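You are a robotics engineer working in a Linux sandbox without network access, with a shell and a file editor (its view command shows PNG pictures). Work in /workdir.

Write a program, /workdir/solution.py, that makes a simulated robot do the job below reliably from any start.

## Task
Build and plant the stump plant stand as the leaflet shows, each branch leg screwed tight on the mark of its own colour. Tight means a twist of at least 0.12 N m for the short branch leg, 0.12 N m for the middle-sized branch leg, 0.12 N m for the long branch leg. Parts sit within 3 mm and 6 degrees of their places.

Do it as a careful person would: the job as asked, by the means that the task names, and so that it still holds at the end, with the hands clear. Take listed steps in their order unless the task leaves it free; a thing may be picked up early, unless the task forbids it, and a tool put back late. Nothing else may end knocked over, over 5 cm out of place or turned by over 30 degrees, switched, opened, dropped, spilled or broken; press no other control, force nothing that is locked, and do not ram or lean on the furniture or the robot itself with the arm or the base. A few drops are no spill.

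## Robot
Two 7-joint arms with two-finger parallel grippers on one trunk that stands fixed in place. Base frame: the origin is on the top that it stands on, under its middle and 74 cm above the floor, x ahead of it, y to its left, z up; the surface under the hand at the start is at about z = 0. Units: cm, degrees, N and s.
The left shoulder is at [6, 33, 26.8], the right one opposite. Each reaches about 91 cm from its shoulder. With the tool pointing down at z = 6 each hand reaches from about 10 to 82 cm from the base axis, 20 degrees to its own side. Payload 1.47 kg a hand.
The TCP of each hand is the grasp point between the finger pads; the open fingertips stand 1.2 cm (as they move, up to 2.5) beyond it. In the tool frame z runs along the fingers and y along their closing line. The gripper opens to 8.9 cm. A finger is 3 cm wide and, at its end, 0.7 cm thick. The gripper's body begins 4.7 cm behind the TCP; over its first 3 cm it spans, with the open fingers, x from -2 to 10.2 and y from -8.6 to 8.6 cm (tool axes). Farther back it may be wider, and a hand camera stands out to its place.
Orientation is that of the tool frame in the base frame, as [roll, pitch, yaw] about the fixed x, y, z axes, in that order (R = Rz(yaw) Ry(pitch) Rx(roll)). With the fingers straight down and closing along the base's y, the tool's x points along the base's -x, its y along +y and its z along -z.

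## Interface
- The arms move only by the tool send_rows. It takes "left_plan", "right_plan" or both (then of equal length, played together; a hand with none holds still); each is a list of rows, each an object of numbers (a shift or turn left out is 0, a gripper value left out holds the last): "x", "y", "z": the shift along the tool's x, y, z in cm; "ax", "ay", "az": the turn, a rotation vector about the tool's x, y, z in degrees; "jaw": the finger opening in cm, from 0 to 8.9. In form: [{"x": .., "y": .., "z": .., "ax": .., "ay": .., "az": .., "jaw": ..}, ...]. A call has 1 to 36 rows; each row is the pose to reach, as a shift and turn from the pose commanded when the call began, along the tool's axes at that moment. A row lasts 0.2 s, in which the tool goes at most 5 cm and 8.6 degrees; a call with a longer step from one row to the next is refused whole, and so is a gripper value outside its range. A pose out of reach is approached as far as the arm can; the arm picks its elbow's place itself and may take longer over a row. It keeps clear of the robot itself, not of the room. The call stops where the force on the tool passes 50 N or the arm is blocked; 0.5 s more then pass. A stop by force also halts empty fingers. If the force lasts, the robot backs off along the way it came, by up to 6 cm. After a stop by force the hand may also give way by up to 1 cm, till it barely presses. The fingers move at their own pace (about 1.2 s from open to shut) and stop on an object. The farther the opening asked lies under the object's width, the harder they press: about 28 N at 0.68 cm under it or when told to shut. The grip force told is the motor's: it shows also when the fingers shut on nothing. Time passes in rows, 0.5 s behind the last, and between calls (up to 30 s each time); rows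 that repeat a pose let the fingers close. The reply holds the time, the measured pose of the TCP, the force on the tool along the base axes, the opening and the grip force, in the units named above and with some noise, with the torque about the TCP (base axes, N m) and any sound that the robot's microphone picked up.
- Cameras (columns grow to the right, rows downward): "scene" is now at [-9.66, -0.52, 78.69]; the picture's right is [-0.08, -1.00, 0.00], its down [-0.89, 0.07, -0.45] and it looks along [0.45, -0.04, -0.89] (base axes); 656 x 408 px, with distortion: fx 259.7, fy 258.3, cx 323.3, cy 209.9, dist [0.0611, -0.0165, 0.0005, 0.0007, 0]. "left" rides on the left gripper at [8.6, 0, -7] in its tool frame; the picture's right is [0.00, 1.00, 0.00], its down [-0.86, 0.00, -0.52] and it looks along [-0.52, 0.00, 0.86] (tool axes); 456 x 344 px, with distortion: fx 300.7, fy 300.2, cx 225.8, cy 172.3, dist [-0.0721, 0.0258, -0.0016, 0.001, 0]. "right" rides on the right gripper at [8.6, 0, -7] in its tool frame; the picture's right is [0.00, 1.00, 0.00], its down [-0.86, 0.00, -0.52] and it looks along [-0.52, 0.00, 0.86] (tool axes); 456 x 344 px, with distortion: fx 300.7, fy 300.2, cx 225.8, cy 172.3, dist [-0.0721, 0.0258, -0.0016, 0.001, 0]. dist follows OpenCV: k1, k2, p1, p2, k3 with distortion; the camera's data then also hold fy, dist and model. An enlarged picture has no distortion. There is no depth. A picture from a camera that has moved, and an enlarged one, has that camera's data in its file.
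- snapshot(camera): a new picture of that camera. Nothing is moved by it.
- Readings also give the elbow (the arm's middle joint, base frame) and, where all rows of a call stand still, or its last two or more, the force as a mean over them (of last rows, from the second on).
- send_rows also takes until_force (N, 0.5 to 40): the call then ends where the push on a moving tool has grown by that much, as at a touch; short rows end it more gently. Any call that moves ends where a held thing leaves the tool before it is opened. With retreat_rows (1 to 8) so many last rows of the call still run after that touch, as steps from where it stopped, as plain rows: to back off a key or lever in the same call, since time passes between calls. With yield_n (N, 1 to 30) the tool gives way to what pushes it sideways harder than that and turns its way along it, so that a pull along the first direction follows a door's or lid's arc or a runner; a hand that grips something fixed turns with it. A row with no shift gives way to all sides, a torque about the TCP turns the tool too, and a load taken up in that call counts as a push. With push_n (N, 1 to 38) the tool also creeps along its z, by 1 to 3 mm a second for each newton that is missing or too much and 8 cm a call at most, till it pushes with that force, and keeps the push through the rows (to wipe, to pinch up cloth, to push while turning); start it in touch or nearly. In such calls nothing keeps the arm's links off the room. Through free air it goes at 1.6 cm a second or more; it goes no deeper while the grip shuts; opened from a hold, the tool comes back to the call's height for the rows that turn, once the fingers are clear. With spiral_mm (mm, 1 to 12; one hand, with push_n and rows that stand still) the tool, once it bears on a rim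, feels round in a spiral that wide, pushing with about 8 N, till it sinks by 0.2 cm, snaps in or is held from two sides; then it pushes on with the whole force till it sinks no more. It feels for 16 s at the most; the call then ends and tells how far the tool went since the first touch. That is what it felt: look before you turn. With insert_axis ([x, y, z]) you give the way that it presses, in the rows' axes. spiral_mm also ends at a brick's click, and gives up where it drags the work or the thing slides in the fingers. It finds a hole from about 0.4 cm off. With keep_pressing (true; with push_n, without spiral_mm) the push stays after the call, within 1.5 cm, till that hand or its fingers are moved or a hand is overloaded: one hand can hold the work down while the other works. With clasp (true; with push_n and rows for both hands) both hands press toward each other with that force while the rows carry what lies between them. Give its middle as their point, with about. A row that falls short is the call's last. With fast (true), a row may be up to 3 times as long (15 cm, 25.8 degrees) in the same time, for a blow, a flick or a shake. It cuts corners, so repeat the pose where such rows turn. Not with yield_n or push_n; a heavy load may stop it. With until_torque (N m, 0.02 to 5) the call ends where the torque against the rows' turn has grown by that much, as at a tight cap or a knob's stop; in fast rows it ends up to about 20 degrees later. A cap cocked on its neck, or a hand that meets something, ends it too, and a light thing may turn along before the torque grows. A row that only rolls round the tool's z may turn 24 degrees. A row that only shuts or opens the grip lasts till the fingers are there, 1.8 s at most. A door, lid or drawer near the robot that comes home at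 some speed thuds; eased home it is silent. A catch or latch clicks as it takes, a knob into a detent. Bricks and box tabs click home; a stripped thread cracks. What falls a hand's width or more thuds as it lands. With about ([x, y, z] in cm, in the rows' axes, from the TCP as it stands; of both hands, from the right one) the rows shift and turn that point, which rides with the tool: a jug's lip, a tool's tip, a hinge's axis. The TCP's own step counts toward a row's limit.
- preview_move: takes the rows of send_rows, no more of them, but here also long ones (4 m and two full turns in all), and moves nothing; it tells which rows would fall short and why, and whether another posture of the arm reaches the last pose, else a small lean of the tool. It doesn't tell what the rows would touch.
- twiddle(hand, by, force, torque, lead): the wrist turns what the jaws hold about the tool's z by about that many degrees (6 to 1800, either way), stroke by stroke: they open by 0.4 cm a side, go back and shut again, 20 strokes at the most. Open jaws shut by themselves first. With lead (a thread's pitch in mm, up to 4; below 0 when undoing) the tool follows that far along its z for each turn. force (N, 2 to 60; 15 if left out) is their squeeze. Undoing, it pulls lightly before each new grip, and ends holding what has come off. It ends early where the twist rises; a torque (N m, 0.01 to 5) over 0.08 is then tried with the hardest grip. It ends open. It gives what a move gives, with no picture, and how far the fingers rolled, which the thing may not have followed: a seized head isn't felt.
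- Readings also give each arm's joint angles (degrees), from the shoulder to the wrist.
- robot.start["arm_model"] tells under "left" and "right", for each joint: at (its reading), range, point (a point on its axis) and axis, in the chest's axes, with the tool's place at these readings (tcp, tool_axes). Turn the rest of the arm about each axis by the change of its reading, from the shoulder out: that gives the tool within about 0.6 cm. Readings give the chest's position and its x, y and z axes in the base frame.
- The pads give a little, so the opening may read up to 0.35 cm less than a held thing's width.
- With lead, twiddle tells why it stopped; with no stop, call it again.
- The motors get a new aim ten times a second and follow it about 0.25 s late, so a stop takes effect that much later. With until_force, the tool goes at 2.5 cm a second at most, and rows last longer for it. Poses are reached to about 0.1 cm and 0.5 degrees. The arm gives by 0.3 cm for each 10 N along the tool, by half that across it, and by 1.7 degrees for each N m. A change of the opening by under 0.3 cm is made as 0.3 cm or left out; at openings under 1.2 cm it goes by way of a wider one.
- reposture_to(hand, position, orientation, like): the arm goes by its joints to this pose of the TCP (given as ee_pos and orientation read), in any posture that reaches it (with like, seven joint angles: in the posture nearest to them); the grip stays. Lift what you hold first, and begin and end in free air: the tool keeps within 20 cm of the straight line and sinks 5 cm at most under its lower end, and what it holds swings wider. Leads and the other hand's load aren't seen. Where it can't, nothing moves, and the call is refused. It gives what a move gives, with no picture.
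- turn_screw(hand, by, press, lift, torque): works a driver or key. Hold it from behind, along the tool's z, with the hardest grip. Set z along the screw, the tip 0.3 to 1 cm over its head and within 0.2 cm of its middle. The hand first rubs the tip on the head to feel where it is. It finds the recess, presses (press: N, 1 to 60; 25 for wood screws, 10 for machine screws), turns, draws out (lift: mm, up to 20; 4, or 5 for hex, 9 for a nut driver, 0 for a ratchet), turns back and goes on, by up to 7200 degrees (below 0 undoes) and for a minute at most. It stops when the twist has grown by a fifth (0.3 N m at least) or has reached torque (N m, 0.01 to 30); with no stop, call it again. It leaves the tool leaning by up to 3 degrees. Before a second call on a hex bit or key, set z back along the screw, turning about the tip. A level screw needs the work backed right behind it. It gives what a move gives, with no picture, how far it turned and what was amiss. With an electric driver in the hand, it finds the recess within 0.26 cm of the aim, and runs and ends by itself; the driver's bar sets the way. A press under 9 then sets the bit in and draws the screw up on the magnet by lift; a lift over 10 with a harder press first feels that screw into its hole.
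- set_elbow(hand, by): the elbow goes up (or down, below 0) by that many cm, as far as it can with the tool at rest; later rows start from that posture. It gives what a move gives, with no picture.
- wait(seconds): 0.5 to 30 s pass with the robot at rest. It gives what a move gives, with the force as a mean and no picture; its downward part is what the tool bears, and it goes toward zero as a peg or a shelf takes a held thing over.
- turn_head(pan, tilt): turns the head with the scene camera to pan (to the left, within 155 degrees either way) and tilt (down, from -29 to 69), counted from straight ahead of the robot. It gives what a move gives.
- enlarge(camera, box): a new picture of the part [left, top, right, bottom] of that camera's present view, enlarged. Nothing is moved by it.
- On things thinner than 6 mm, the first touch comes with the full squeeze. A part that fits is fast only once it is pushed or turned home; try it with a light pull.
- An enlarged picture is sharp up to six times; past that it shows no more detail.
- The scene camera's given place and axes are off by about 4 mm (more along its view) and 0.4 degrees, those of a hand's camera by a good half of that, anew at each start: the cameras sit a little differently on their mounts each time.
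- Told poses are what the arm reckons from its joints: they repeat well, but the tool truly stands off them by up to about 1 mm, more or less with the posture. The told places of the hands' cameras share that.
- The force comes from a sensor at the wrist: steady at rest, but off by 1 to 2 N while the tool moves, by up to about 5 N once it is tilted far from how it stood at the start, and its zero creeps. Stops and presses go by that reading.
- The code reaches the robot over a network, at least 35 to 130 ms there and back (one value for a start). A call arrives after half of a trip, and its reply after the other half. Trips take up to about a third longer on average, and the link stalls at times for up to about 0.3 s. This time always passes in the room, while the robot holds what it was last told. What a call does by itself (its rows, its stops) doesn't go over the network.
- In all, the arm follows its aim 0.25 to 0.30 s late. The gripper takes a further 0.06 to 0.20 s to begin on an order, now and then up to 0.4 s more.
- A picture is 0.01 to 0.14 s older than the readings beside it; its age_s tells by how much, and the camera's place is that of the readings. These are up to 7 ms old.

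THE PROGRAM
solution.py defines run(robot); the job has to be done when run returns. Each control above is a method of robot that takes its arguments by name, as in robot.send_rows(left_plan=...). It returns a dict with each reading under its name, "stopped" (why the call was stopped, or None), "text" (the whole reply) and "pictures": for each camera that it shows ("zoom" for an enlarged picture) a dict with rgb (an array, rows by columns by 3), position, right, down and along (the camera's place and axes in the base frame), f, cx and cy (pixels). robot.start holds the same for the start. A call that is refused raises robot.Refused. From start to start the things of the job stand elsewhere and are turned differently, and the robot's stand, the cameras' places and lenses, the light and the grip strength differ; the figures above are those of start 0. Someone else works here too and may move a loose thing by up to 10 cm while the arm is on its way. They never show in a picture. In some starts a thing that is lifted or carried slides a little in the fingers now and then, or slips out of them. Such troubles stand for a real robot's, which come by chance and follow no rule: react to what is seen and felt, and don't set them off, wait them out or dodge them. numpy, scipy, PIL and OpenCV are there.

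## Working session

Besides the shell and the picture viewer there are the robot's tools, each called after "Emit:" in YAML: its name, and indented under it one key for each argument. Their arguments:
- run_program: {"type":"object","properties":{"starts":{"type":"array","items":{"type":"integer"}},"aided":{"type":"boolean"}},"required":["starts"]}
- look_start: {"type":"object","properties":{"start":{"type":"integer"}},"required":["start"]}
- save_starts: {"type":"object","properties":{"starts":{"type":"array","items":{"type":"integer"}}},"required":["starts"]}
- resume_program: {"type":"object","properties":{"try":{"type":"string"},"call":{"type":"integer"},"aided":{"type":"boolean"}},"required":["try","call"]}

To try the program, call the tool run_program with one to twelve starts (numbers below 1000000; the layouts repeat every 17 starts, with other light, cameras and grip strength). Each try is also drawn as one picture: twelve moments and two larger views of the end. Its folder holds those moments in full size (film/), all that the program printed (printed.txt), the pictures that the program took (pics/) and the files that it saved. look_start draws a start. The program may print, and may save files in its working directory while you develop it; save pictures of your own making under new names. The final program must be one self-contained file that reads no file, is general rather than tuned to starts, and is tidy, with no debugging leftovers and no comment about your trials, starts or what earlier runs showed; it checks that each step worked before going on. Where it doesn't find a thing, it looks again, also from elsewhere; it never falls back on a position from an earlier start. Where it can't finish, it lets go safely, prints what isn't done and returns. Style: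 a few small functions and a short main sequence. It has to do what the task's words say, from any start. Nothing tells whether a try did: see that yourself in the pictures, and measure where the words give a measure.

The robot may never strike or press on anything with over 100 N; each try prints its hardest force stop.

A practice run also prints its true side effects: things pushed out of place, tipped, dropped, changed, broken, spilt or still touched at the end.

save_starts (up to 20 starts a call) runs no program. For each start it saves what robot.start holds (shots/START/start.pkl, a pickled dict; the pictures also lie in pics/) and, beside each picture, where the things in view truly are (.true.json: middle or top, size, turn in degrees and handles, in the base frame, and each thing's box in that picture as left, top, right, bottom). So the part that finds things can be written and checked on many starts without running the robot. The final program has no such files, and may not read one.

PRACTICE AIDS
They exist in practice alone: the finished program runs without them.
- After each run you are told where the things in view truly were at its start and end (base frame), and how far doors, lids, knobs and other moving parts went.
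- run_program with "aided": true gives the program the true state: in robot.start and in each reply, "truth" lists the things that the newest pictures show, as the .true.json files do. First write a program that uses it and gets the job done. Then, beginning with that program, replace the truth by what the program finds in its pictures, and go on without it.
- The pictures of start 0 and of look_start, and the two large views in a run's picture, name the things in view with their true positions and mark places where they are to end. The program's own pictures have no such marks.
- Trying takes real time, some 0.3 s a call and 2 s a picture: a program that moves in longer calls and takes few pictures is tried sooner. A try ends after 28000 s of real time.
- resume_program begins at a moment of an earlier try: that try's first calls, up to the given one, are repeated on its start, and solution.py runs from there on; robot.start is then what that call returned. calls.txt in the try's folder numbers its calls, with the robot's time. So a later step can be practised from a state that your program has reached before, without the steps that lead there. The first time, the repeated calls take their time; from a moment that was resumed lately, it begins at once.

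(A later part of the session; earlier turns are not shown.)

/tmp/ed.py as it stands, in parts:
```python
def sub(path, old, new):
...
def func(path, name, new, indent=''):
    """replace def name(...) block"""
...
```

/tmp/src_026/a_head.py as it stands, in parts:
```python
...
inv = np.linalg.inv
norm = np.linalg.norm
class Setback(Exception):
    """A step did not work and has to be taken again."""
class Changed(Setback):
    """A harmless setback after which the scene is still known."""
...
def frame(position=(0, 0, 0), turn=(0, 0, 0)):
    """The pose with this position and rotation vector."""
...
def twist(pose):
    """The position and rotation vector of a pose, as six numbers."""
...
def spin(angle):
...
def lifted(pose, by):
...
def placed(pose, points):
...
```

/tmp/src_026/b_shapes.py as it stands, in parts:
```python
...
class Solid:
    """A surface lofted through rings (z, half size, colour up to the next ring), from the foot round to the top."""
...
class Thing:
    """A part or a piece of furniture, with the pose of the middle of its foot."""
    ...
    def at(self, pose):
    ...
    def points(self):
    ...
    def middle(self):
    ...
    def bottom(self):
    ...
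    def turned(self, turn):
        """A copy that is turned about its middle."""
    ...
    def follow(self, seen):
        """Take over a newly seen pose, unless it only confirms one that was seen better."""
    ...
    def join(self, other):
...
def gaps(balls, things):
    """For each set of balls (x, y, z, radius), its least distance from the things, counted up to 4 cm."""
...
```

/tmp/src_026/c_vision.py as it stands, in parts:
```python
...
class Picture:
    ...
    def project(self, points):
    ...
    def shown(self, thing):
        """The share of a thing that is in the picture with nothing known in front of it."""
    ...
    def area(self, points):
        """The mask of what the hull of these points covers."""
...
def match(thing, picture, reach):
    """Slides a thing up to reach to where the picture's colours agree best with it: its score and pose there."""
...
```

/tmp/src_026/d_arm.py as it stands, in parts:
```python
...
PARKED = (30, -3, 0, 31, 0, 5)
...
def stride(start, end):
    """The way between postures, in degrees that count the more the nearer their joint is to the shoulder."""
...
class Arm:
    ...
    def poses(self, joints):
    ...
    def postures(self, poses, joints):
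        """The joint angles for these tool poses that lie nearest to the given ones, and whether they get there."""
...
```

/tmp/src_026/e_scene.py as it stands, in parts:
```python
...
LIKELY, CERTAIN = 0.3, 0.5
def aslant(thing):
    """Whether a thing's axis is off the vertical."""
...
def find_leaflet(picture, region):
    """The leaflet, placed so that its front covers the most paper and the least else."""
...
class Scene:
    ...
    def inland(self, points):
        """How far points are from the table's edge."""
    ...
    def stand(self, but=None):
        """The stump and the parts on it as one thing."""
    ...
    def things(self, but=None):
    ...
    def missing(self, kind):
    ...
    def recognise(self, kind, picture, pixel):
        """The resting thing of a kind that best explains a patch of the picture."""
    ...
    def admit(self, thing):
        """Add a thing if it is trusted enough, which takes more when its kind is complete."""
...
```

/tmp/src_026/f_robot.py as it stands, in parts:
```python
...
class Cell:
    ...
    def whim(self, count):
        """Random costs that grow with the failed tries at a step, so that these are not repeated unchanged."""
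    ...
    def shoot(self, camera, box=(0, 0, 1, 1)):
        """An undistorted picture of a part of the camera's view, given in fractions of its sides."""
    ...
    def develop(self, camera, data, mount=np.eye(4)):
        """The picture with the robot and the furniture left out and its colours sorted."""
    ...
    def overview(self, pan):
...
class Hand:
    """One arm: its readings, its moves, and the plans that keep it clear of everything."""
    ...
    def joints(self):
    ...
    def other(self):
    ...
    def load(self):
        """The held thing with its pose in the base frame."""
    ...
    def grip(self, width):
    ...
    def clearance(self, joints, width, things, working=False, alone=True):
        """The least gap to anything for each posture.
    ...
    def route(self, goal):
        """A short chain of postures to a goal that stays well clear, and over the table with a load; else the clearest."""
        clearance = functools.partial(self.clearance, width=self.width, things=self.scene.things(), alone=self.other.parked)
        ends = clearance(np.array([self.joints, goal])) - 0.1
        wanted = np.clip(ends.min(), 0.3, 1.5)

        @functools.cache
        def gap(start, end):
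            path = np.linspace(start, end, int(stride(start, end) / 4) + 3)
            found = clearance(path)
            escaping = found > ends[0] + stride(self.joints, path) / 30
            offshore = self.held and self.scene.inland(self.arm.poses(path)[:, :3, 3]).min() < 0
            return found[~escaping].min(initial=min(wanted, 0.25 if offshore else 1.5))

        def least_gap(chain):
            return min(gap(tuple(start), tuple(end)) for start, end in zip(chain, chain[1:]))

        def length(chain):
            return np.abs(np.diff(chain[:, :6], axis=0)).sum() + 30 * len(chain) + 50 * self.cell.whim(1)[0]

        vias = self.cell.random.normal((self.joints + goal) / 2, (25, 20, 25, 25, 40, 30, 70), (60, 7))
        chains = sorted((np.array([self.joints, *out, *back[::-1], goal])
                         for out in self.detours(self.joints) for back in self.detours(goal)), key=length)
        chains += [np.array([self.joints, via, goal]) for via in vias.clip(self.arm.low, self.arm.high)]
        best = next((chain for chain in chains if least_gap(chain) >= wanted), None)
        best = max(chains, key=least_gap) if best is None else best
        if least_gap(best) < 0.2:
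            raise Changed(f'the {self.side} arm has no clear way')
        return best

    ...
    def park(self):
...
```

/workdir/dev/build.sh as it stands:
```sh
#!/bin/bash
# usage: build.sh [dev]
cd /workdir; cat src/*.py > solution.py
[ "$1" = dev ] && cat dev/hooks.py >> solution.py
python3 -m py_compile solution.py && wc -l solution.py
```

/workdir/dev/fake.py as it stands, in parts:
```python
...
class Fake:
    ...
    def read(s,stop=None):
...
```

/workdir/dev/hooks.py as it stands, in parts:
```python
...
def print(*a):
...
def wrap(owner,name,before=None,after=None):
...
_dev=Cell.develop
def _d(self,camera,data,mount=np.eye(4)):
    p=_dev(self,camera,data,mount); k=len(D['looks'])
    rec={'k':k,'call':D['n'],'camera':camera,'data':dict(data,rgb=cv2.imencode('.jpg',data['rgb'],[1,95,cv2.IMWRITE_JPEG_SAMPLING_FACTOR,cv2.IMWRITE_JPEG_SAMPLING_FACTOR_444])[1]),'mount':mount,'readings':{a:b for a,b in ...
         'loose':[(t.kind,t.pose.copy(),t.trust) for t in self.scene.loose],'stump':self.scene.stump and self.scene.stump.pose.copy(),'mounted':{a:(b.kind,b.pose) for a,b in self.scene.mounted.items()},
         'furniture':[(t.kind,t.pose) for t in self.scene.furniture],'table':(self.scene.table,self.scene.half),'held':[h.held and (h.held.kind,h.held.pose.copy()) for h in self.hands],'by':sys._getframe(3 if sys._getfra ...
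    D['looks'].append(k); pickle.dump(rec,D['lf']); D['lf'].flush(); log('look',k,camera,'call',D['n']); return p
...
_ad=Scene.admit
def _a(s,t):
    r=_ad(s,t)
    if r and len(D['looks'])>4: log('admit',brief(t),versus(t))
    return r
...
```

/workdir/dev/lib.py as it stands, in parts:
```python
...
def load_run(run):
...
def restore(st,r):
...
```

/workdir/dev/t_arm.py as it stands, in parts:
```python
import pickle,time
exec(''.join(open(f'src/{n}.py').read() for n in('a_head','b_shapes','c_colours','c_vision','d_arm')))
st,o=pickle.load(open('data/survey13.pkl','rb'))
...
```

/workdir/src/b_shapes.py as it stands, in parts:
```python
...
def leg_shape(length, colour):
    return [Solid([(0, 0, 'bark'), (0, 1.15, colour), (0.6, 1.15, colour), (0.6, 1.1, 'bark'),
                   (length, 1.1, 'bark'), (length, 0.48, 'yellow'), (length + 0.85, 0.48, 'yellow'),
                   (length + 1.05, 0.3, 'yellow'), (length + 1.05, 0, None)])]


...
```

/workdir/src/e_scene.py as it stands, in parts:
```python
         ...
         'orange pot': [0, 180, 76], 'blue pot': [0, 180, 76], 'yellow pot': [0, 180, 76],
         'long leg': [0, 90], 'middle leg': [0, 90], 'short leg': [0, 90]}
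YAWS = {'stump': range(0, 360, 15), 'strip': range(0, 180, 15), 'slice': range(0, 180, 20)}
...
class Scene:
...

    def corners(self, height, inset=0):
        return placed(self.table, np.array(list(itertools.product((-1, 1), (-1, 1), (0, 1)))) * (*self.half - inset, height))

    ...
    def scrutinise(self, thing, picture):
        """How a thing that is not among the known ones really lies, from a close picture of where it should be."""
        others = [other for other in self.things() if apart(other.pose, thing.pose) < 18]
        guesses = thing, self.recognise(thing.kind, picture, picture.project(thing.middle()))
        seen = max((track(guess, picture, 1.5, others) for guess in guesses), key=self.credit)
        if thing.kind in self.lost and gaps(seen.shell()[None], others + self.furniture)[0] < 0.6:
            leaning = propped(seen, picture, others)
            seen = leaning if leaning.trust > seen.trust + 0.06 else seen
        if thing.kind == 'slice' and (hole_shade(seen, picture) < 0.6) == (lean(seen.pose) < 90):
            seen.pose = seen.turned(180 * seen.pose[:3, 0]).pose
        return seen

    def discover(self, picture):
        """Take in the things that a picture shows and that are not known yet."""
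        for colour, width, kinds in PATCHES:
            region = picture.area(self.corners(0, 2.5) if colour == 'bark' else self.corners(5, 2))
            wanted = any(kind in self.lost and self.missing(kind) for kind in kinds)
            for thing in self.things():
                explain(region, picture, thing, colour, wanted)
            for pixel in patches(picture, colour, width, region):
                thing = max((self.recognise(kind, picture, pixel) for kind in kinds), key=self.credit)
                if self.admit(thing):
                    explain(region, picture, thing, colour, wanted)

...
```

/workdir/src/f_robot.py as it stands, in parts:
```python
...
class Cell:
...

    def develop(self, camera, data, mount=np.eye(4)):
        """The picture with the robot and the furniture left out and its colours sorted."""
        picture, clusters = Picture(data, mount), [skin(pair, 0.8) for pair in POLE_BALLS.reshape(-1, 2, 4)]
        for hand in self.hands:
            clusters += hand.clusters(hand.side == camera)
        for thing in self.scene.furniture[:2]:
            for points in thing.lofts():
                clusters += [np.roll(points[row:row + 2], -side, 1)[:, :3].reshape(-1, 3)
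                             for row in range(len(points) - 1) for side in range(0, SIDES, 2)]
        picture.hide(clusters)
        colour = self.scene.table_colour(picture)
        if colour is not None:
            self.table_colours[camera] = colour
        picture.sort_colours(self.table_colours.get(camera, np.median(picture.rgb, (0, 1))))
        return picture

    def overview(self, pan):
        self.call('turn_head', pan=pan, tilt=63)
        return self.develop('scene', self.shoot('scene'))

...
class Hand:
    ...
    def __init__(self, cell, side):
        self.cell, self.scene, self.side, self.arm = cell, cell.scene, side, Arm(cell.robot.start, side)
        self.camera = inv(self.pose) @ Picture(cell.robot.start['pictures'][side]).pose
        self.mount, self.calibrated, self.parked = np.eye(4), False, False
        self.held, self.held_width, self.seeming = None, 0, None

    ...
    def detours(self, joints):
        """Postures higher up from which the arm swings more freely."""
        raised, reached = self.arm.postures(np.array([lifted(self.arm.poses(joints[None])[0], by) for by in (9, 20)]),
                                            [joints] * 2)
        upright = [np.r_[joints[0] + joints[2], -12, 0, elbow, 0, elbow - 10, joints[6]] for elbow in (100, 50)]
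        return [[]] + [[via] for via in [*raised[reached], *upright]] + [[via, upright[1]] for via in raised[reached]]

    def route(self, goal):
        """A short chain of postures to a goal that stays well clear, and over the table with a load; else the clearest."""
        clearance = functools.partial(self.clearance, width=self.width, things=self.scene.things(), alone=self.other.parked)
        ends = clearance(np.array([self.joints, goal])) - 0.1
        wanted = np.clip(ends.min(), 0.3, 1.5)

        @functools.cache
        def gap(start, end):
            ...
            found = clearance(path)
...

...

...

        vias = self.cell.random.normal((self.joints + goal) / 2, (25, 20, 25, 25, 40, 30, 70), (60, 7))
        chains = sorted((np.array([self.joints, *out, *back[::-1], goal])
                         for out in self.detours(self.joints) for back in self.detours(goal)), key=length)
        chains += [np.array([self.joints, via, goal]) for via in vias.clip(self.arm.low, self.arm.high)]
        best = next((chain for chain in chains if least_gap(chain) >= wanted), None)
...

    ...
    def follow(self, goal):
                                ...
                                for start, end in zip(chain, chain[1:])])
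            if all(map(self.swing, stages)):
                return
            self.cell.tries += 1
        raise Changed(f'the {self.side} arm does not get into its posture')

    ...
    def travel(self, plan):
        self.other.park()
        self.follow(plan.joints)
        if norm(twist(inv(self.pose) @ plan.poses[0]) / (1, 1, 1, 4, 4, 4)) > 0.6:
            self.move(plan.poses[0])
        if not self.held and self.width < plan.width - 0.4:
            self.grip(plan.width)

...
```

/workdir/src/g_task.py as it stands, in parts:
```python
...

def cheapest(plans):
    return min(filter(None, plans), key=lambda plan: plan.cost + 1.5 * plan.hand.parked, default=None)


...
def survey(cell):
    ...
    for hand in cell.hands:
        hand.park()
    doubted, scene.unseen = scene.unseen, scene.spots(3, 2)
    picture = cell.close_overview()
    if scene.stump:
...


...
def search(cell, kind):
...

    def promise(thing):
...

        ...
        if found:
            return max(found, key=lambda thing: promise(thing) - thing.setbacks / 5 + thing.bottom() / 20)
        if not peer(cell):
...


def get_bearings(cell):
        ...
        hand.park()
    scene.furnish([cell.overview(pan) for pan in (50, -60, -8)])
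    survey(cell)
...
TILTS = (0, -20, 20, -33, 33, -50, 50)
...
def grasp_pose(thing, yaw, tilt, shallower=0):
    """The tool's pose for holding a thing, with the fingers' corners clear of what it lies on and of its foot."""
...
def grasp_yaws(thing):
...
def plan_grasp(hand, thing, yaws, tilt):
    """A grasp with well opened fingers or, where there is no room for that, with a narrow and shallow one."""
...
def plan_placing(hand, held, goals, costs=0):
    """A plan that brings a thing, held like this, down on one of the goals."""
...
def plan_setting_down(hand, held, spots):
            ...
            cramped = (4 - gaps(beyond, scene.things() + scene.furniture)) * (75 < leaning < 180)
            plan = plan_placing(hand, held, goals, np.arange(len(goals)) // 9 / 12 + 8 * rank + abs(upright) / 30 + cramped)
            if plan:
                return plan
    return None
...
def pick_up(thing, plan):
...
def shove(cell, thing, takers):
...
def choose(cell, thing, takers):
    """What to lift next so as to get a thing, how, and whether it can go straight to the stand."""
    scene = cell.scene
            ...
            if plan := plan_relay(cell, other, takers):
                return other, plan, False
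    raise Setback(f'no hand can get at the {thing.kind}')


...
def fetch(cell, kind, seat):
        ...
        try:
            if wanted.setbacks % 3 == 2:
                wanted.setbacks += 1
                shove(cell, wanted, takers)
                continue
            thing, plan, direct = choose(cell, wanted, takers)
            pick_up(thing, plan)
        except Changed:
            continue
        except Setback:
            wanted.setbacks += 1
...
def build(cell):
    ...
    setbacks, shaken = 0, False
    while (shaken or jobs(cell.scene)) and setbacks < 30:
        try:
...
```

```bash
cd /workdir && cat > /tmp/t40.py <<'E'
exec(open('/workdir/dev/lib.py').read())
from scipy.sparse.csgraph import dijkstra
if len(sys.argv)>1: exec(open(sys.argv[1]).read())
st,L=load_run('026_start41')
r=[r for r in L if r['readings']['time_s']<=750.5][-1]
c,P,d=restore(st,r); s=c.scene
rng=np.random.default_rng(1); res=[]
sl=Thing('slice',np.eye(4)); held=sl.at(inv(grasp_pose(sl,90,0)))
n=0
while n<24:
    h=c.hands[n%2]; h.other.parked=True; h.held=None
    c.readings[h.other.side+'_joint angles']=[*PARKED,0]; c.readings[h.side+'_joint angles']=[*PARKED,0]; c.readings[h.side+'_grip_width']=7.3
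    a=rng.uniform(0,360); spot=h.arm.base+placed(spin(a),(rng.uniform(12,24),0,0))
    if s.inland(spot)<3: continue
    th=Thing('slice',frame(spot,(0,0,rng.uniform(0,180))))
    p=plan_grasp(h,th,grasp_yaws(th),rng.choice(TILTS))
    if not p or (abs(p.joints[4])<90 and n<18): continue
    n+=1; out=[]
    for way in (0,1):
        c.readings[h.side+'_joint angles']=p.joints if way else [*PARKED,0]; h.held=th.at(inv(p.poses[-1])@th.pose) if way else None
        t0=time.time()
        try:
            ch=h.route(np.array([32,-34,0,147,1,67,103.]) if way else p.joints)
            g=min(h.clearance(np.linspace(a,b,40),h.width,s.things()).min() for a,b in zip(ch,ch[1:]))
            out.append('%d vias gap %.1f len %.0f'%(len(ch)-2,g,np.abs(np.diff(ch[:,:6],axis=0)).sum()))
        except Changed: out.append('NONE')
        out[-1]+=' %.1fs'%(time.time()-t0)
    print(h.side[0],spot[:2].round().astype(int),p.joints.round().astype(int),'%.1f'%h.clearance(p.joints[None],7.3,s.things())[0],' | '.join(out))
E
OMP_NUM_THREADS=1 python3 /tmp/t40.py | sed 's/  */ /g'
```

```text
l [-11 18] [161 39 -8 113 170 -77 -13] 1.7 2 vias gap 1.7 len 626 0.3s | 1 vias gap 1.0 len 684 9.2s
r [ 16 -19] [171 0 -64 159 143 -48 157] -0.1 1 vias gap 0.7 len 601 3.1s | NONE 10.0s
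l [21 33] [ 74 -21 -81 151 171 -48 -131] 1.6 1 vias gap 1.6 len 605 0.2s | 1 vias gap 1.6 len 560 3.9s
r [ 5 -12] [ 10 -28 66 153 -143 -46 -80] 2.1 1 vias gap 0.8 len 438 2.2s | 1 vias gap 2.1 len 423 3.5s
l [-6 46] [ 0 -12 -76 164 133 -54 -11] 0.8 NONE 2.2s | NONE 6.6s
r [ 1 -12] [169 16 1 161 127 -52 -3] 3.6 1 vias gap 2.7 len 564 0.2s | 2 vias gap 2.2 len 646 8.0s
l [19 29] [130 -34 -70 162 137 -62 13] 1.5 1 vias gap 1.5 len 606 0.1s | 1 vias gap 1.4 len 509 0.3s
r [ 15 -19] [171 -50 -59 175 118 -72 165] 0.7 0 vias gap 2.1 len 586 0.1s | 0 vias gap 0.7 len 498 0.1s
l [ 6 17] [171 -47 -56 165 133 -56 0] 2.5 0 vias gap 2.2 len 569 0.1s | 1 vias gap 2.5 len 560 0.4s
r [ -6 -14] [167 -13 -11 160 140 -36 114] 4.0 1 vias gap 3.4 len 538 0.1s | 1 vias gap 1.5 len 620 6.8s
l [25 29] [ 98 -37 -64 157 135 -51 -118] 3.9 1 vias gap 2.6 len 607 0.2s | 1 vias gap 3.4 len 568 0.5s
r [ 11 -47] [ -3 -25 -78 152 168 -47 -119] 4.0 0 vias gap 4.0 len 474 0.0s | 1 vias gap 4.0 len 481 2.1s
l [12 22] [ 133 -20 -76 153 168 -50 -141] 3.2 0 vias gap 3.2 len 542 0.1s | 0 vias gap 1.8 len 482 0.2s
r [ 24 -42] [ 13 -79 -84 161 138 -44 126] 4.0 0 vias gap 4.0 len 495 0.0s | 0 vias gap 4.0 len 411 0.1s
l [15 24] [ 166 -38 -100 147 150 -66 40] 0.9 0 vias gap 0.9 len 608 0.1s | 1 vias gap 0.9 len 619 0.4s
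r [ 16 -43] [ 48 -71 -59 172 123 -75 22] 1.0 0 vias gap 1.0 len 489 0.1s | 0 vias gap 1.0 len 401 0.1s
l [17 28] [101 -38 -92 151 162 -55 61] 1.2 1 vias gap 1.2 len 673 0.2s | 1 vias gap 1.2 len 606 0.5s
r [ -6 -23] [163 31 -3 129 170 -70 -6] 4.0 1 vias gap 2.7 len 600 0.1s | 2 vias gap 2.5 len 710 7.3s
l [ 1 13] [153 -24 0 172 -47 69 150] 3.9 1 vias gap 3.6 len 397 0.1s | 1 vias gap 2.0 len 328 0.3s
r [ 3 -14] [139 -62 -59 169 139 -37 -25] 3.5 0 vias gap 2.4 len 546 0.1s | 1 vias gap 3.5 len 526 0.4s
l [-10 30] [171 -38 8 171 -3 65 -22] 2.3 1 vias gap 0.9 len 588 2.2s | 1 vias gap 1.9 len 270 1.9s
r [ 22 -46] [-56 -32 0 168 19 58 39] 4.0 0 vias gap 4.0 len 324 0.0s | 1 vias gap 4.0 len 182 0.2s
l [27 24] [ 30 -20 0 159 -8 60 164] 4.0 1 vias gap 4.0 len 268 0.1s | 0 vias gap 1.9 len 44 0.1s
r [ 8 -20] [171 4 -44 156 159 -51 161] 0.4 NONE 2.4s | 1 vias gap 0.4 len 551 3.4s
```

```bash
cd /workdir && cat > /tmp/prm.py <<'E'
def detours(self, joints):
    """Postures from which the arm swings more freely than from this one: higher up, stretched and upright."""
    raised, reached = self.arm.postures(np.array([lifted(self.arm.poses(joints[None])[0], by) for by in (9, 20)]),
                                        [joints] * 2)
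    upright = [np.r_[joints[0] + joints[2], -12, 0, elbow, 0, elbow - 10, joints[6]] for elbow in (100, 50)]
    stretched = [np.r_[joints[:3], joints[3] - by, joints[4:]] for by in (25, 60)]
    return np.array([*raised[reached], *upright, *stretched])

def route(self, goal):
    """A short chain of postures to a goal that stays well clear, and over the table with a load; else the clearest."""
    clearance = functools.partial(self.clearance, width=self.width, things=self.scene.things(), alone=self.other.parked)
    ends = clearance(np.array([self.joints, goal])) - 0.1
    wanted = np.clip(ends.min(), 0.3, 1.5)

    def gap(start, end):
        path = np.linspace(start, end, int(stride(start, end) / 4) + 3)
        found = clearance(path)
        escaping = found > ends[0] + stride(self.joints, path) / 30
        offshore = self.held and self.scene.inland(self.arm.poses(path)[:, :3, 3]).min() < 0
        return found[~escaping].min(initial=min(wanted, 0.25 if offshore else 1.5))

    chance = self.cell.random.normal([self.joints, goal], (12, 10, 12, 12, 20, 15, 35), (30, 2, 7)).reshape(-1, 7)
    vias = np.vstack([self.detours(self.joints), self.detours(goal), chance]).clip(self.arm.low, self.arm.high)
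    tolls = 30 + 50 * self.cell.whim(len(vias)) + 200 * (np.arange(len(vias)) >= len(vias) - len(chance))
    free = clearance(vias) > wanted
    nodes, tolls = np.vstack([self.joints, goal, vias[free]]), np.r_[1, 1, tolls[free]]
    costs, checked = np.abs(nodes[:, None] - nodes)[..., :6].sum(2) + tolls, np.eye(len(nodes), dtype=bool)
    while True:
        open_costs = costs * checked if checked.sum() > len(nodes) + 150 else costs
        total, before = dijkstra(open_costs, indices=0, return_predecessors=True)
        if total[1] > 1e6:
            raise Changed(f'the {self.side} arm has no clear way')
        chain = [1]
        while chain[0]:
            chain.insert(0, before[chain[0]])
        step = next((step for step in zip(chain, chain[1:]) if not checked[step]), None)
        if not step:
            STAT.append(checked.sum()-len(nodes))
            return nodes[chain]
        found, checked[step] = gap(*nodes[list(step)]), True
        costs[step] += 1e6 * (found < 0.2) + 600 * (wanted - found)
STAT=[]
Hand.detours=detours; Hand.route=route
E
OMP_NUM_THREADS=1 python3 /tmp/t40.py /tmp/prm.py | sed 's/  */ /g'
```

```text
l [-11 18] [161 39 -8 113 170 -77 -13] 1.7 2 vias gap 1.7 len 626 0.3s | NONE 11.6s
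r [ 16 -19] [171 0 -64 159 143 -48 157] -0.1 1 vias gap 0.7 len 672 0.4s | 1 vias gap -0.1 len 521 1.2s
l [21 33] [ 74 -21 -81 151 171 -48 -131] 1.6 1 vias gap 1.6 len 605 0.3s | 2 vias gap 1.6 len 605 7.7s
r [ 5 -12] [ 10 -28 66 153 -143 -46 -80] 2.1 1 vias gap 2.0 len 536 1.4s | 1 vias gap 2.1 len 401 1.4s
l [-6 46] [ 0 -12 -76 164 133 -54 -11] 0.8 NONE 3.3s | NONE 7.0s
r [ 1 -12] [169 16 1 161 127 -52 -3] 3.6 1 vias gap 2.7 len 564 0.4s | NONE 11.1s
l [19 29] [130 -34 -70 162 137 -62 13] 1.5 1 vias gap 1.5 len 536 0.2s | 1 vias gap 1.5 len 469 0.3s
r [ 15 -19] [171 -50 -59 175 118 -72 165] 0.7 0 vias gap 2.1 len 586 0.1s | 0 vias gap 0.7 len 498 0.2s
l [ 6 17] [171 -47 -56 165 133 -56 0] 2.5 0 vias gap 2.2 len 569 0.1s | 1 vias gap 2.5 len 560 0.5s
r [ -6 -14] [167 -13 -11 160 140 -36 114] 4.0 1 vias gap 3.4 len 538 0.3s | NONE 9.1s
l [25 29] [ 98 -37 -64 157 135 -51 -118] 3.9 1 vias gap 2.6 len 607 0.3s | 1 vias gap 3.4 len 568 0.8s
r [ 11 -47] [ -3 -25 -78 152 168 -47 -119] 4.0 0 vias gap 4.0 len 474 0.1s | 1 vias gap 4.0 len 414 1.1s
l [12 22] [ 133 -20 -76 153 168 -50 -141] 3.2 0 vias gap 3.2 len 542 0.1s | 0 vias gap 1.8 len 482 0.2s
r [ 24 -42] [ 13 -79 -84 161 138 -44 126] 4.0 0 vias gap 4.0 len 495 0.1s | 0 vias gap 4.0 len 411 0.2s
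l [15 24] [ 166 -38 -100 147 150 -66 40] 0.9 0 vias gap 0.9 len 608 0.1s | 1 vias gap 0.9 len 570 0.4s
r [ 16 -43] [ 48 -71 -59 172 123 -75 22] 1.0 0 vias gap 1.0 len 489 0.1s | 0 vias gap 1.0 len 401 0.2s
l [17 28] [101 -38 -92 151 162 -55 61] 1.2 1 vias gap 1.2 len 673 0.4s | 1 vias gap 1.2 len 606 0.9s
r [ -6 -23] [163 31 -3 129 170 -70 -6] 4.0 1 vias gap 2.7 len 600 0.5s | NONE 13.1s
l [ 1 13] [153 -24 0 172 -47 69 150] 3.9 1 vias gap 3.6 len 397 0.1s | 1 vias gap 2.0 len 328 0.8s
r [ 3 -14] [139 -62 -59 169 139 -37 -25] 3.5 0 vias gap 2.4 len 546 0.1s | 1 vias gap 3.5 len 526 0.6s
l [-10 30] [171 -38 8 171 -3 65 -22] 2.3 2 vias gap 1.7 len 525 3.1s | 1 vias gap 2.1 len 258 2.4s
r [ 22 -46] [-56 -32 0 168 19 58 39] 4.0 0 vias gap 4.0 len 324 0.1s | 0 vias gap 1.5 len 138 0.2s
l [27 24] [ 30 -20 0 159 -8 60 164] 4.0 1 vias gap 4.0 len 268 0.3s | 0 vias gap 1.9 len 44 0.2s
r [ 8 -20] [171 4 -44 156 159 -51 161] 0.4 NONE 4.5s | 2 vias gap 0.4 len 608 1.0s
```

```bash
cd /workdir && cat > /tmp/t41.py <<'E'
import pickle,glob,numpy as np,re,sys
for d in sorted(glob.glob('/workdir/runs/02[16]_start*')):
    f=open(d+'/looks.pkl','rb'); st=pickle.load(f); prev=None; ev=[]; last={}
    log=open(d+'/log.txt').read().split('\n')
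    busy=[float(l[:6]) for l in log if re.match(r'\s*[\d.]+ +(close_on|release|STOP|lose .* (shove|act))',l)]
    try:
        while 1:
            r=pickle.load(f); t=r['readings']['time_s']; T=r['readings'].get('truth') or []
            cur={}
            for x in T: cur.setdefault(x['name'],[]).append(np.array(x['centre']))
            for n,cs in cur.items():
                full=3 if n in('log slice','pot saucer') else 1
                if len(cs)<full: continue
                if n in last:
                    t0,old=last[n]
                    for c in cs:
                        dd=[np.linalg.norm(c-o) for o in old]
                        if min(dd)>1.5 and c[2]<6.5 and not any(t0-.05<=b<=t+.05 for b in busy):
                            gone=max(old,key=lambda o:min(np.linalg.norm(o-k) for k in cs))
                            ev.append('%.0f %s %s->%s by %s'%(t,n,gone[:2].round().astype(int),c[:2].round().astype(int),r['by']))
                last[n]=(t,cs)
    except EOFError: pass
    print(d[-11:],ev)
E
python3 /tmp/t41.py | sed 's/  */ /g'
```

```text
021_start17 []
021_start18 []
021_start19 ['254 middle-sized branch leg [13 10]->[18 17] by survey']
021_start22 ['120 short branch leg [33 27]->[37 31] by survey']
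021_start25 []
021_start27 []
021_start28 []
021_start29 ['699 log slice [17 6]->[24 1] by survey']
021_start30 ['2386 orange thumb pot [ 69 -14]->[ 76 -22] by survey']
021_start31 []
021_start32 ['1119 rosette succulent [ 41 -53]->[ 41 -44] by survey']
021_start33 []
026_start34 ['1347 log slice [ 7 -10]->[ -2 -14] by pick_up']
026_start35 []
026_start36 []
026_start37 ['1092 yellow thumb pot [ 78 -18]->[ 81 -21] by pick_up']
026_start38 []
026_start39 []
026_start40 []
026_start41 ['546 log slice [ 9 -16]->[ -1 -15] by survey']
026_start43 []
026_start46 []
026_start47 []
026_start48 ['95 short branch leg [34 20]->[38 27] by survey']
```

```bash
cd /workdir && cat > /tmp/e1.py <<'E'
import sys; sys.path.insert(0,'/tmp')
from ed import *
B,S,R,G=['/workdir/src/%s.py'%n for n in ('b_shapes','e_scene','f_robot','g_task')]
sub(B,"""[Solid([(0, 0, 'bark'), (0, 1.15, colour),""","""[Solid([(0, 0, colour), (0, 1.15, colour),""")
sub(S,"""'long leg': [0, 90], 'middle leg': [0, 90], 'short leg': [0, 90]}""","""'long leg': [0, 90, 180], 'middle leg': [0, 90, 180], 'short leg': [0, 90, 180]}""")
sub(S,"""        guesses = thing, self.recognise(thing.kind, picture, picture.project(thing.middle()))
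""","""        guesses = [thing, self.recognise(thing.kind, picture, picture.project(thing.middle()))]
        guesses += [guess.turned((0, 0, 180)) for guess in guesses if aslant(guess)]
""")
sub(S,"if self.admit(thing):","if self.admit(thing, picture):")
func(S,'admit','''def admit(self, thing, picture):
    """Add a thing if its place is free and it is trusted enough; when its kind is complete, it must show well."""
    rivals = [other.trust for other in self.loose if other.kind == thing.kind]
    enough = LIKELY if self.missing(thing.kind) else min([0.57, *rivals]) + 0.05 + (picture.shown(thing) < 0.7)
    solid = [other for other in self.things() if 'pot' not in other.kind]
    taken = (any(norm(thing.middle() - other.middle()) < 1.2 for other in self.things())
             or gaps(np.r_[thing.middle(), 0][None], solid) < -0.4)
    offshore = self.inland(thing.middle()) < (1 if thing.trust < CERTAIN else -2)
    if thing.trust < enough or taken or offshore or thing.kind == 'stump' and self.stump:
        return False
    if thing.kind == 'stump':
        self.stump = thing
    else:
        self.loose.append(thing)
    return True
''',4)
sub(S,"""    def corners(self, height""",'''    def follow_leaflet(self, picture):
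        """Take over the leaflet's pose from an overview if someone has shifted it."""
        leaflet = find_leaflet(picture, picture.area(self.corners(6)))
        if 1.5 < norm(leaflet.points() - self.furniture[1].points(), axis=1).max() < 25:
            self.furniture[1] = leaflet

    def corners(self, height''')
sub(R,'''    def develop(self, camera, data, mount=np.eye(4)):
        """The picture with the robot and the furniture left out and its colours sorted."""''','''    def develop(self, camera, data, mount=np.eye(4), with_leaflet=False):
        """The picture with the robot and the furniture left out and its colours sorted."""''')
sub(R,"for thing in self.scene.furniture[:2]:","for thing in self.scene.furniture[:1 if with_leaflet else 2]:")
sub(R,"return self.develop('scene', self.shoot('scene'))","return self.develop('scene', self.shoot('scene'), with_leaflet=True)")
sub(R,"self.mount, self.calibrated, self.parked = np.eye(4), False, False","self.mount, self.calibrated, self.parked, self.trail = np.eye(4), False, False, []")
sub(R,'''        """Postures higher up from which the arm swings more freely."""''','''        """Ways from a posture to others, higher up or less folded, from which the arm swings more freely."""''')
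sub(R,"""        return [[]] + [[via] for via in [*raised[reached], *upright]] + [[via, upright[1]] for via in raised[reached]]""",
"""        opened = [np.r_[joints[:3], max(joints[3] - 40, PARKED[3]), joints[4:]]]
        return ([[]] + [[via] for via in [*raised[reached], *upright, *opened]]
                + [[via, upright[1]] for via in [*raised[reached], *opened]])""")
sub(R,"""        chains = sorted((np.array([self.joints, *out, *back[::-1], goal])
                         for out in self.detours(self.joints) for back in self.detours(goal)), key=length)
""","""        outs = self.detours(self.joints) + [self.trail[:count] for count in (1, 2, 3)]
        chains = sorted((np.array([self.joints, *out, *back[::-1], goal])
                         for out, back in itertools.product(outs, self.detours(goal))), key=length)
""")
sub(R,"""            if all(map(self.swing, stages)):
                return
""","""            if all(map(self.swing, stages)):
                self.trail = [*chain[-2::-1], *self.trail][:3]
                return
""")
sub(R,"""        self.other.park()
        self.follow(plan.joints)
""","""        self.other.park()
        if not self.held and self.width > plan.width + 0.4:
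            self.grip(plan.width)
        self.follow(plan.joints)
""")
sub(G,"""        hand.park()
    doubted,""","""        hand.park()
    scene.follow_leaflet(cell.overview(AHEAD))
    doubted,""")
sub(G,"for pan in (50, -60, -8)]","for pan in (50, -60, AHEAD)]")
sub(G,"""def cheapest(plans):""","""AHEAD = -8


def cheapest(plans):""")
sub(G,"key=lambda thing: promise(thing) - thing.setbacks / 5 + thing.bottom() / 20)","key=lambda thing: promise(thing) + (thing.trust - thing.setbacks) / 5 + thing.bottom() / 20)")
sub(G,"""            plan = plan_placing(hand, held, goals, np.arange(len(goals)) // 9 / 12 + 8 * rank + abs(upright) / 30 + cramped)
            if plan:
""","""            costs = np.arange(len(goals)) // 9 / 12 + (11 + 3 * hand.cell.tries) * rank + abs(upright) / 30 + cramped
            if plan := plan_placing(hand, held, goals, costs):
""")
sub(G,'''    """What to lift next so as to get a thing, how, and whether it can go straight to the stand."""''','''    """What to lift next so as to get a thing, how, and whether it can go straight to the stand; or None."""''')
sub(G,"""                return other, plan, False
    raise Setback(f'no hand can get at the {thing.kind}')
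""","""                return other, plan, False
    return None
""")
sub(G,"""            if wanted.setbacks % 3 == 2:
                wanted.setbacks += 1
                shove(cell, wanted, takers)
                continue
            thing, plan, direct = choose(cell, wanted, takers)
            pick_up(thing, plan)
        except Changed:
            continue
""","""            stubborn = wanted.setbacks % 3 == 2
            if stubborn or not (choice := choose(cell, wanted, takers)):
                wanted.setbacks += 1
                if stubborn:
                    shove(cell, wanted, takers)
                continue
            thing, plan, direct = choice
            pick_up(thing, plan)
        except Changed:
            wanted.setbacks += attempt > 3
            continue
""")
sub(G,"and setbacks < 30:","and setbacks < 60 and cell.readings['time_s'] < 7000:")
E
cat /tmp/ed.py; python3 /tmp/e1.py && sed -i 's/^def _d(self,camera,data,mount=np.eye(4)):/def _d(self,camera,data,mount=np.eye(4),**kw):/; s/p=_dev(self,camera,data,mount); k=/p=_dev(self,camera,data,mount,**kw); k=/; s/^def _a(s,t):/def _a(s,t,p):/; s/r=_ad(s,t)$/r=_ad(s,t,p)/' dev/hooks.py && cat >> dev/hooks.py <<'E'
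wrap(Scene,'follow_leaflet',None,lambda r,s,p:[twist(s.furniture[1].pose)[[0,1,5]]])
E
OMP_NUM_THREADS=1 python3 /tmp/t40.py | sed 's/  */ /g' | cut -d']' -f3; python3 /tmp/t38.py | head -3
```

```text
def sub(path, old, new):
    s=open('/workdir/'+path).read(); assert s.count(old)==1,(path,s.count(old),old[:80]); open('/workdir/'+path,'w').write(s.replace(old,new))
def func(path, name, new, indent=''):
    """replace def name(...) block"""
    import re
    s=open('/workdir/'+path).read(); m=list(re.finditer(r'^'+indent+r'def '+name+r'\(.*\n(?:(?:'+indent+r' .*)?\n)*',s,re.M)); assert len(m)==1,(name,len(m)); m=m[0]
    tail=re.search(r'\n*\Z',m[0])[0]
    open('/workdir/'+path,'w').write(s[:m.start()]+(new.strip('\n')+tail if new else '')+s[m.end():])
 1.7 2 vias gap 1.7 len 626 0.2s | 1 vias gap 1.0 len 684 9.2s
 -0.1 1 vias gap 0.7 len 601 3.3s | NONE 11.5s
 1.6 1 vias gap 1.6 len 605 0.2s | 1 vias gap 1.6 len 560 4.4s
 2.1 1 vias gap 0.8 len 438 2.6s | 1 vias gap 2.1 len 423 4.1s
 0.8 NONE 2.5s | NONE 7.9s
 3.6 1 vias gap 2.7 len 564 0.2s | 2 vias gap 2.2 len 646 9.8s
 1.5 1 vias gap 1.5 len 606 0.1s | 1 vias gap 1.4 len 509 0.4s
 0.7 0 vias gap 2.1 len 586 0.1s | 0 vias gap 0.7 len 498 0.2s
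 2.5 0 vias gap 2.2 len 569 0.1s | 1 vias gap 2.5 len 560 0.5s
 4.0 1 vias gap 3.4 len 538 0.1s | 1 vias gap 1.5 len 620 9.8s
 3.9 1 vias gap 2.6 len 607 0.2s | 1 vias gap 3.4 len 568 0.7s
 4.0 0 vias gap 4.0 len 474 0.1s | 1 vias gap 4.0 len 481 3.0s
 3.2 0 vias gap 3.2 len 542 0.1s | 0 vias gap 1.8 len 482 0.2s
 4.0 0 vias gap 4.0 len 495 0.1s | 0 vias gap 4.0 len 411 0.2s
 0.9 0 vias gap 0.9 len 608 0.1s | 1 vias gap 0.9 len 619 0.5s
 1.0 0 vias gap 1.0 len 489 0.1s | 0 vias gap 1.0 len 401 0.2s
 1.2 1 vias gap 1.2 len 673 0.2s | 1 vias gap 1.2 len 606 0.7s
 4.0 1 vias gap 2.7 len 600 0.2s | 2 vias gap 2.5 len 710 10.1s
 3.9 1 vias gap 3.6 len 397 0.1s | 1 vias gap 2.0 len 328 0.4s
 3.5 0 vias gap 2.4 len 546 0.1s | 1 vias gap 3.5 len 526 0.5s
 2.3 1 vias gap 0.9 len 588 3.2s | 1 vias gap 1.9 len 270 2.4s
 4.0 0 vias gap 4.0 len 324 0.1s | 1 vias gap 4.0 len 182 0.2s
 4.0 1 vias gap 4.0 len 268 0.2s | 0 vias gap 1.9 len 44 0.1s
 0.4 NONE 3.1s | 1 vias gap 0.4 len 551 4.2s
0 0.41992176784124835 0.2810920660740595 [21.30042401 14.90999413  1.15345   ]
180 0.5642967347238383 0.5179544401877444 [21.8865734  14.74411282  1.15345   ]
0.2810715554427946 [21.27795768 14.90686256  1.15345   ] 89.99999999999999 161.8327762443593 159.6993810758204Traceback (most recent call last):
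  File "/tmp/e1.py", line 4, in <module>
    sub(B,"""[Solid([(0, 0, 'bark'), (0, 1.15, colour),""","""[Solid([(0, 0, colour), (0, 1.15, colour),""")
    ~~~^^^^^^^^^^^^^^^^^^^^^^^^^^^^^^^^^^^^^^^^^^^^^^^^^^^^^^^^^^^^^^^^^^^^^^^^^^^^^^^^^^^^^^^^^^^^^^^^^^^^^
  File "/tmp/ed.py", line 2, in sub
    s=open('/workdir/'+path).read(); assert s.count(old)==1,(path,s.count(old),old[:80]); open('/workdir/'+path,'w').write(s.replace(old,new))
      ~~~~^^^^^^^^^^^^^^^^^^
FileNotFoundError: [Errno 2] No such file or directory: '/workdir//workdir/src/b_shapes.py'
```

```bash
cd /workdir && sed -i "s#'/workdir/src/%s.py'#'src/%s.py'#; s#^''',4)#''','    ')#" /tmp/e1.py && python3 - <<'E'
s=open('/tmp/e1.py').read()
a=s.index("func(S,'admit','''")+len("func(S,'admit','''"); b=s.index("''','    ')")
body=''.join('    '+l if l.strip() else l for l in s[a:b].splitlines(True))
open('/tmp/e1.py','w').write(s[:a]+body+s[b:])
E
python3 /tmp/e1.py && sed -i 's/^def _d(self,camera,data,mount=np.eye(4)):/def _d(self,camera,data,mount=np.eye(4),**kw):/; s/p=_dev(self,camera,data,mount); k=/p=_dev(self,camera,data,mount,**kw); k=/; s/^def _a(s,t):/def _a(s,t,p):/; s/r=_ad(s,t)$/r=_ad(s,t,p)/' dev/hooks.py && (grep -q follow_leaflet dev/hooks.py || cat >> dev/hooks.py <<'E'
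wrap(Scene,'follow_leaflet',None,lambda r,s,p:[twist(s.furniture[1].pose)[[0,1,5]]])
E
) && sed -i 's/^            g=min(h.clearance/            h.trail=[] if way else list(ch[-2::-1])\n            g=min(h.clearance/' /tmp/t40.py && OMP_NUM_THREADS=1 python3 /tmp/t40.py | sed 's/  */ /g' | cut -d']' -f3; python3 /tmp/t38.py | head -3
```

```text
 1.7 2 vias gap 1.7 len 626 0.3s | 1 vias gap 1.0 len 684 11.9s
 -0.1 1 vias gap 0.8 len 598 3.1s | NONE 11.7s
 1.6 1 vias gap 1.6 len 605 0.3s | 1 vias gap 0.9 len 514 11.6s
 2.1 1 vias gap 1.0 len 548 3.3s | 1 vias gap 1.8 len 374 4.9s
 0.8 NONE 3.1s | NONE 8.9s
 3.6 1 vias gap 2.7 len 564 0.3s | 2 vias gap 2.2 len 646 10.4s
 1.5 1 vias gap 1.5 len 536 0.1s | 1 vias gap 1.5 len 499 0.3s
 0.7 0 vias gap 2.1 len 586 0.1s | 0 vias gap 0.7 len 498 0.2s
 2.5 0 vias gap 2.2 len 569 0.1s | 1 vias gap 2.5 len 560 0.5s
 4.0 1 vias gap 3.4 len 538 0.1s | 1 vias gap 1.5 len 620 8.8s
 3.9 1 vias gap 2.6 len 607 0.2s | 1 vias gap 3.4 len 568 0.8s
 4.0 0 vias gap 4.0 len 474 0.0s | 1 vias gap 2.9 len 491 3.0s
 3.2 0 vias gap 3.2 len 542 0.1s | 0 vias gap 1.8 len 482 0.1s
 4.0 0 vias gap 4.0 len 495 0.0s | 0 vias gap 4.0 len 411 0.1s
 0.9 0 vias gap 0.9 len 608 0.1s | 1 vias gap 0.9 len 600 0.4s
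 1.0 0 vias gap 1.0 len 489 0.0s | 0 vias gap 1.0 len 401 0.1s
 1.2 1 vias gap 1.2 len 673 0.3s | 1 vias gap 1.2 len 606 0.9s
 4.0 1 vias gap 2.7 len 600 0.2s | 2 vias gap 2.5 len 710 9.5s
 3.9 1 vias gap 3.6 len 397 0.1s | 1 vias gap 2.0 len 328 0.5s
 3.5 0 vias gap 2.4 len 546 0.1s | 1 vias gap 3.5 len 526 0.4s
 2.3 1 vias gap 1.1 len 563 2.6s | 1 vias gap 2.1 len 307 3.4s
 4.0 0 vias gap 4.0 len 324 0.1s | 1 vias gap 4.0 len 175 0.2s
 4.0 1 vias gap 4.0 len 268 0.2s | 0 vias gap 1.9 len 44 0.1s
 0.4 NONE 3.4s | 1 vias gap 0.4 len 630 5.4s
0 0.41992176784124835 0.2810920660740595 [21.30042401 14.90999413  1.15345   ]
180 0.6595609845915257 0.6340616358007708 [21.8664451 14.7594422  1.15345  ]
0.6362118412110477 [21.86972734 14.76199437  1.15345   ] 89.99999999999999 -20.216975045049235 159.6993810758204
```

```bash
cd /workdir && python3 - <<'E'
import sys; sys.path.insert(0,'/tmp')
from ed import *
sub('src/f_robot.py',"if least_gap(best) < 0.2:","if least_gap(best) < min(0.2, ends[0]):")
E
cat > /tmp/t42.py <<'E'
exec(open('/workdir/dev/lib.py').read())
for d in sorted(glob.glob('/workdir/runs/02[16]_start*'))[int(sys.argv[1])::2]:
    st,L=load_run(d); out=[]
    S=[r for r in L if r['camera']=='scene'][4:]
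    for r in S[:1]+S[1:][-2:]:
        c,P,dd=restore(st,r)
        small=dict(dd,rgb=cv2.resize(dd['rgb'],None,fx=1/3,fy=1/3,interpolation=cv2.INTER_AREA),f=dd['f']/3,cx=(dd['cx']+.5)/3-.5,cy=(dd['cy']+.5)/3-.5)
        P=c.develop('scene',small,with_leaflet=True); t0=time.time()
        lf=find_leaflet(P,P.area(c.scene.corners(6)))
        out.append('%.0f:%.1f'%(r['readings']['time_s'],norm(lf.points()-c.scene.furniture[1].points(),axis=1).max()))
    print(d[-11:],*out,flush=True)
E
(OMP_NUM_THREADS=1 python3 /tmp/t42.py 0 > /tmp/o0 & OMP_NUM_THREADS=1 python3 /tmp/t42.py 1 > /tmp/o1; wait); cat /tmp/o0 /tmp/o1 | sort | tr '\n' ';'
```

```text
021_start17;021_start18;021_start19 254:0.3;021_start22 120:1.6;021_start25;021_start27 670:0.2;021_start28 795:0.7 841:0.7 868:0.7;021_start29 699:0.3 943:0.4;021_start30 783:0.2 2304:0.2 2386:0.2;021_start31;021_start32 749:0.5 829:0.5 1119:0.5;021_start33 281:0.1 734:0.1;026_start34 197:0.1 1454:0.2 1502:0.1;026_start35;026_start36 659:0.2;026_start37 305:0.1 1728:11.1 1923:11.0;026_start38;026_start39;026_start40;026_start41 517:0.1 662:0.4 684:0.4;026_start43;026_start46;026_start47 666:0.1;026_start48 95:0.1;
```

```bash
cd /workdir && dev/build.sh dev && wc -l dev/fake.py && (OMP_NUM_THREADS=1 timeout 550 python3 dev/fake.py 6 > /tmp/o0 2>&1 & OMP_NUM_THREADS=1 timeout 550 python3 dev/fake.py 15 > /tmp/o1 2>&1; wait); tail -4 /tmp/o0 /tmp/o1 | cut -c1-200; sed -n 1,200p dev/fake.py | cut -c1-170 | head -70
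```

```text
2013 solution.py
78 dev/fake.py
exec(open('/workdir/dev/lib.py').read())
import io
def rgb_of(c):
    c='wood' if c=='plank' else c
    b,rg,bg=[m for n,m,_ in COLOURS if n==c][{'grey':-1,'wood':-1,'table':0,'blue':2}.get(c,0)]; g=b-(rg+bg)/3
    return ((np.exp([g+rg,g,g+bg])-.1)*(105,115,92)).clip(0,255)
class Fake:
    class Refused(Exception): pass
    def __init__(s,n,seed=0):
        st,o,things=truths(n); L=pickle.load(open('/workdir/data/leaf.pkl','rb'))[n]; s.T,s.half=L[1:]; s.leaf=Thing('leaflet',L[0]); s.rng=np.random.default_rng(seed)
        s.things=[t for t in things if t.kind!='leaflet']; s.arms={h:Arm(st,h) for h in('left','right')}; s.q={h:np.array(st[h+'_joint angles'],float) for h in s.arms}
        if seed:
            s.things=[t for t in s.things if t.kind in('stump','strip','long leg')]
            s.things=[t.at(frame(t.pose[:3,3])@spin(s.rng.uniform(0,360))) if t.kind=='stump' else t for t in s.things]
        for k in STOCK:
            while sum(t.kind==k for t in s.things)<STOCK[k]:
                p=np.r_[s.rng.uniform((3,-70),(85,30)),0]; t=resting(Thing(k,np.eye(4)),p,90 if 'leg' in k else 0,s.rng.uniform(0,360)); pts=np.pad(t.points()[::5],((0,0)
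                if (s.half-np.abs(placed(inv(s.T),p)[:2])).min()>4 and gaps(pts,s.things+[s.leaf,Thing('post',np.eye(4))])[0]>2.5 and placed(inv(s.leaf.pose),p)[1]<-10 an
        s.w={h:8.9 for h in s.arms}; s.held={h:None for h in s.arms}; s.t=0; s.turn={}; s.tz={h:0 for h in s.arms}; s.head=o['wide'][0]; s.pan=-10; s.hits=[]
        s.cam={h:inv(s.pose(h))@Picture(st['pictures'][h]).pose for h in s.arms}; s.start=dict(st); s.start.update(s.read()); s.st=st
    def pose(s,h): return s.arms[h].poses(s.q[h][None])[0]
    def read(s,stop=None):
        r={'time_s':s.t,'stopped':stop,'text':''}
        for h in s.arms:
            P=s.pose(h); r.update({h+'_ee_pos':P[:3,3].tolist(),h+'_orientation':Rotation.from_matrix(P[:3,:3]).as_euler('xyz',degrees=True).tolist(),h+'_joint angles':s.
        return r
    def turn_head(s,pan,tilt): s.pan=pan; s.t+=1; return s.read()
    def wait(s,seconds): s.t+=seconds; return s.read()
    def enlarge(s,camera,box):
        if camera=='scene': base=s.head; C=Picture(base).pose; C=frame(C[:3,3])@spin(s.pan+10)@frame(-C[:3,3])@C
        else: base=s.st['pictures'][camera]; C=s.pose(camera)@s.cam[camera]
        H,W=base['rgb'].shape[:2]; z=W/(box[2]-box[0])
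        d=dict(rgb=np.zeros((H,W,3),np.uint8),position=C[:3,3],right=C[:3,0],down=C[:3,1],along=C[:3,2],f=base['f']*z,cx=(base['cx']-box[0])*z,cy=(base['cy']-box[1])*z); 
        ths=[t for t in s.things+[s.leaf] if placed(inv(C),t.middle())[2]>3]; b,c=draw(ths,P) if ths else (np.zeros((H,W),int),['table'])
        im=np.array([rgb_of(x if x not in('rough','room') else 'bark')*(.8+.2*((i*7)%3)) for i,x in enumerate(c)])[b]
        g=P.at_height(np.mgrid[:W,:H].T.astype(float),0); out=(np.abs(placed(inv(s.T),g)[...,:2])>s.half).any(2); im[out&(b==0)]=rgb_of('bark')
        d['rgb']=(im+s.rng.normal(0,1.5,im.shape)).clip(1,255).astype(np.uint8); return dict(s.read(),pictures={'zoom':d})
    def put(s,h,q):
        s.q[h]=q
        if s.held[h]: t,rel=s.held[h]; t.pose=s.pose(h)@rel
        B=s.arms[h].balls(q[None],s.w[h]); P=s.pose(h)
        g=gaps(B[:,7:],[t for t in s.things+[s.leaf] if not(s.held[h] and t is s.held[h][0]) and apart(t.pose@frame((0,0,GRIPS[t.kind].height if t.kind in GRIPS else 0)),
        if g<-.05: s.hits.append((round(s.t),round(g,2)))
    def reposture_to(s,hand,position,orientation,like):
        for q in np.linspace(s.q[hand],like,8)[1:]: s.put(hand,q)
        s.t+=2.2; return s.read()
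    def send_rows(s,left_plan=None,right_plan=None,until_force=None,until_torque=None,push_n=None,spiral_mm=None):
        h='left' if left_plan else 'right'; rows=left_plan or right_plan; P0=s.pose(h); s.t+=.6; assert len(rows)<=36; last=np.zeros(6)
        for r in rows:
            v=np.array([r.get(k,0) for k in ROW]); assert norm(v[:3]-last[:3])<=5 and norm(v[3:]-last[3:])<=(24 if set(r)=={'az'} else 8.6); s.t+=.2; d=v-last; last=v
            P=P0@frame(v[:3],v[3:]); q,ok=s.arms[h].postures(P[None],s.q[h][None])
            if set(r)=={'az'}: q=s.q[h][None]+np.eye(7)[6]*d[5]*s.arms[h].mirror; ok=[abs(q[0,6])<179]
            if not ok[0]: s.hits.append((round(s.t),'reach')); return s.read()
            s.put(h,q[0])
            if s.held[h]:
                t=s.held[h][0]
                if 'leg' in t.kind and 4.5<t.pose[2,3]<5.7 and set(r)=={'az'}:
                    s.turn[t.kind]=s.turn.get(t.kind,0)+d[5]
                    if s.turn[t.kind]>1430:
                        s.tz[h]+=.08; t.pose[2,3]=5; s.held[h]=(t,inv(s.pose(h))@t.pose)
                        if until_torque: return s.read('as asked')
                st=[x for x in s.things if x.kind=='stump'][0]; floor=0
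                for m in COLUMNS:
                    if t.kind in COLUMNS[m] and apart(st.pose@STUDS[m],t.pose)<1: l=COLUMNS[m].index(t.kind); floor=seat_of(m,l)[2,3]+.4*(l==0)
                z=t.points()[:,2].min()
                if until_force and z<floor: s.put(h,s.arms[h].postures(lifted(P,floor-z)[None],q)[0][0]); return s.read('as asked')
            if 'jaw' in r:
                s.w[h]=r['jaw']; s.held[h]=None; s.tz[h]=0; s.t+=.6*(len(rows)==1)
                for t in s.things:
                    if t.kind in GRIPS and r['jaw']<GRIPS[t.kind].width:tail: option used in invalid context -- 4
```

```bash
cd /workdir && for f in /tmp/o0 /tmp/o1; do tail -n 4 $f | cut -c1-200; done
```

```text
== 6
808 The stand is built and planted.
real 95 cpu 94
hits []
== 15
836 The stand is built and planted.
real 118 cpu 116
hits []
```

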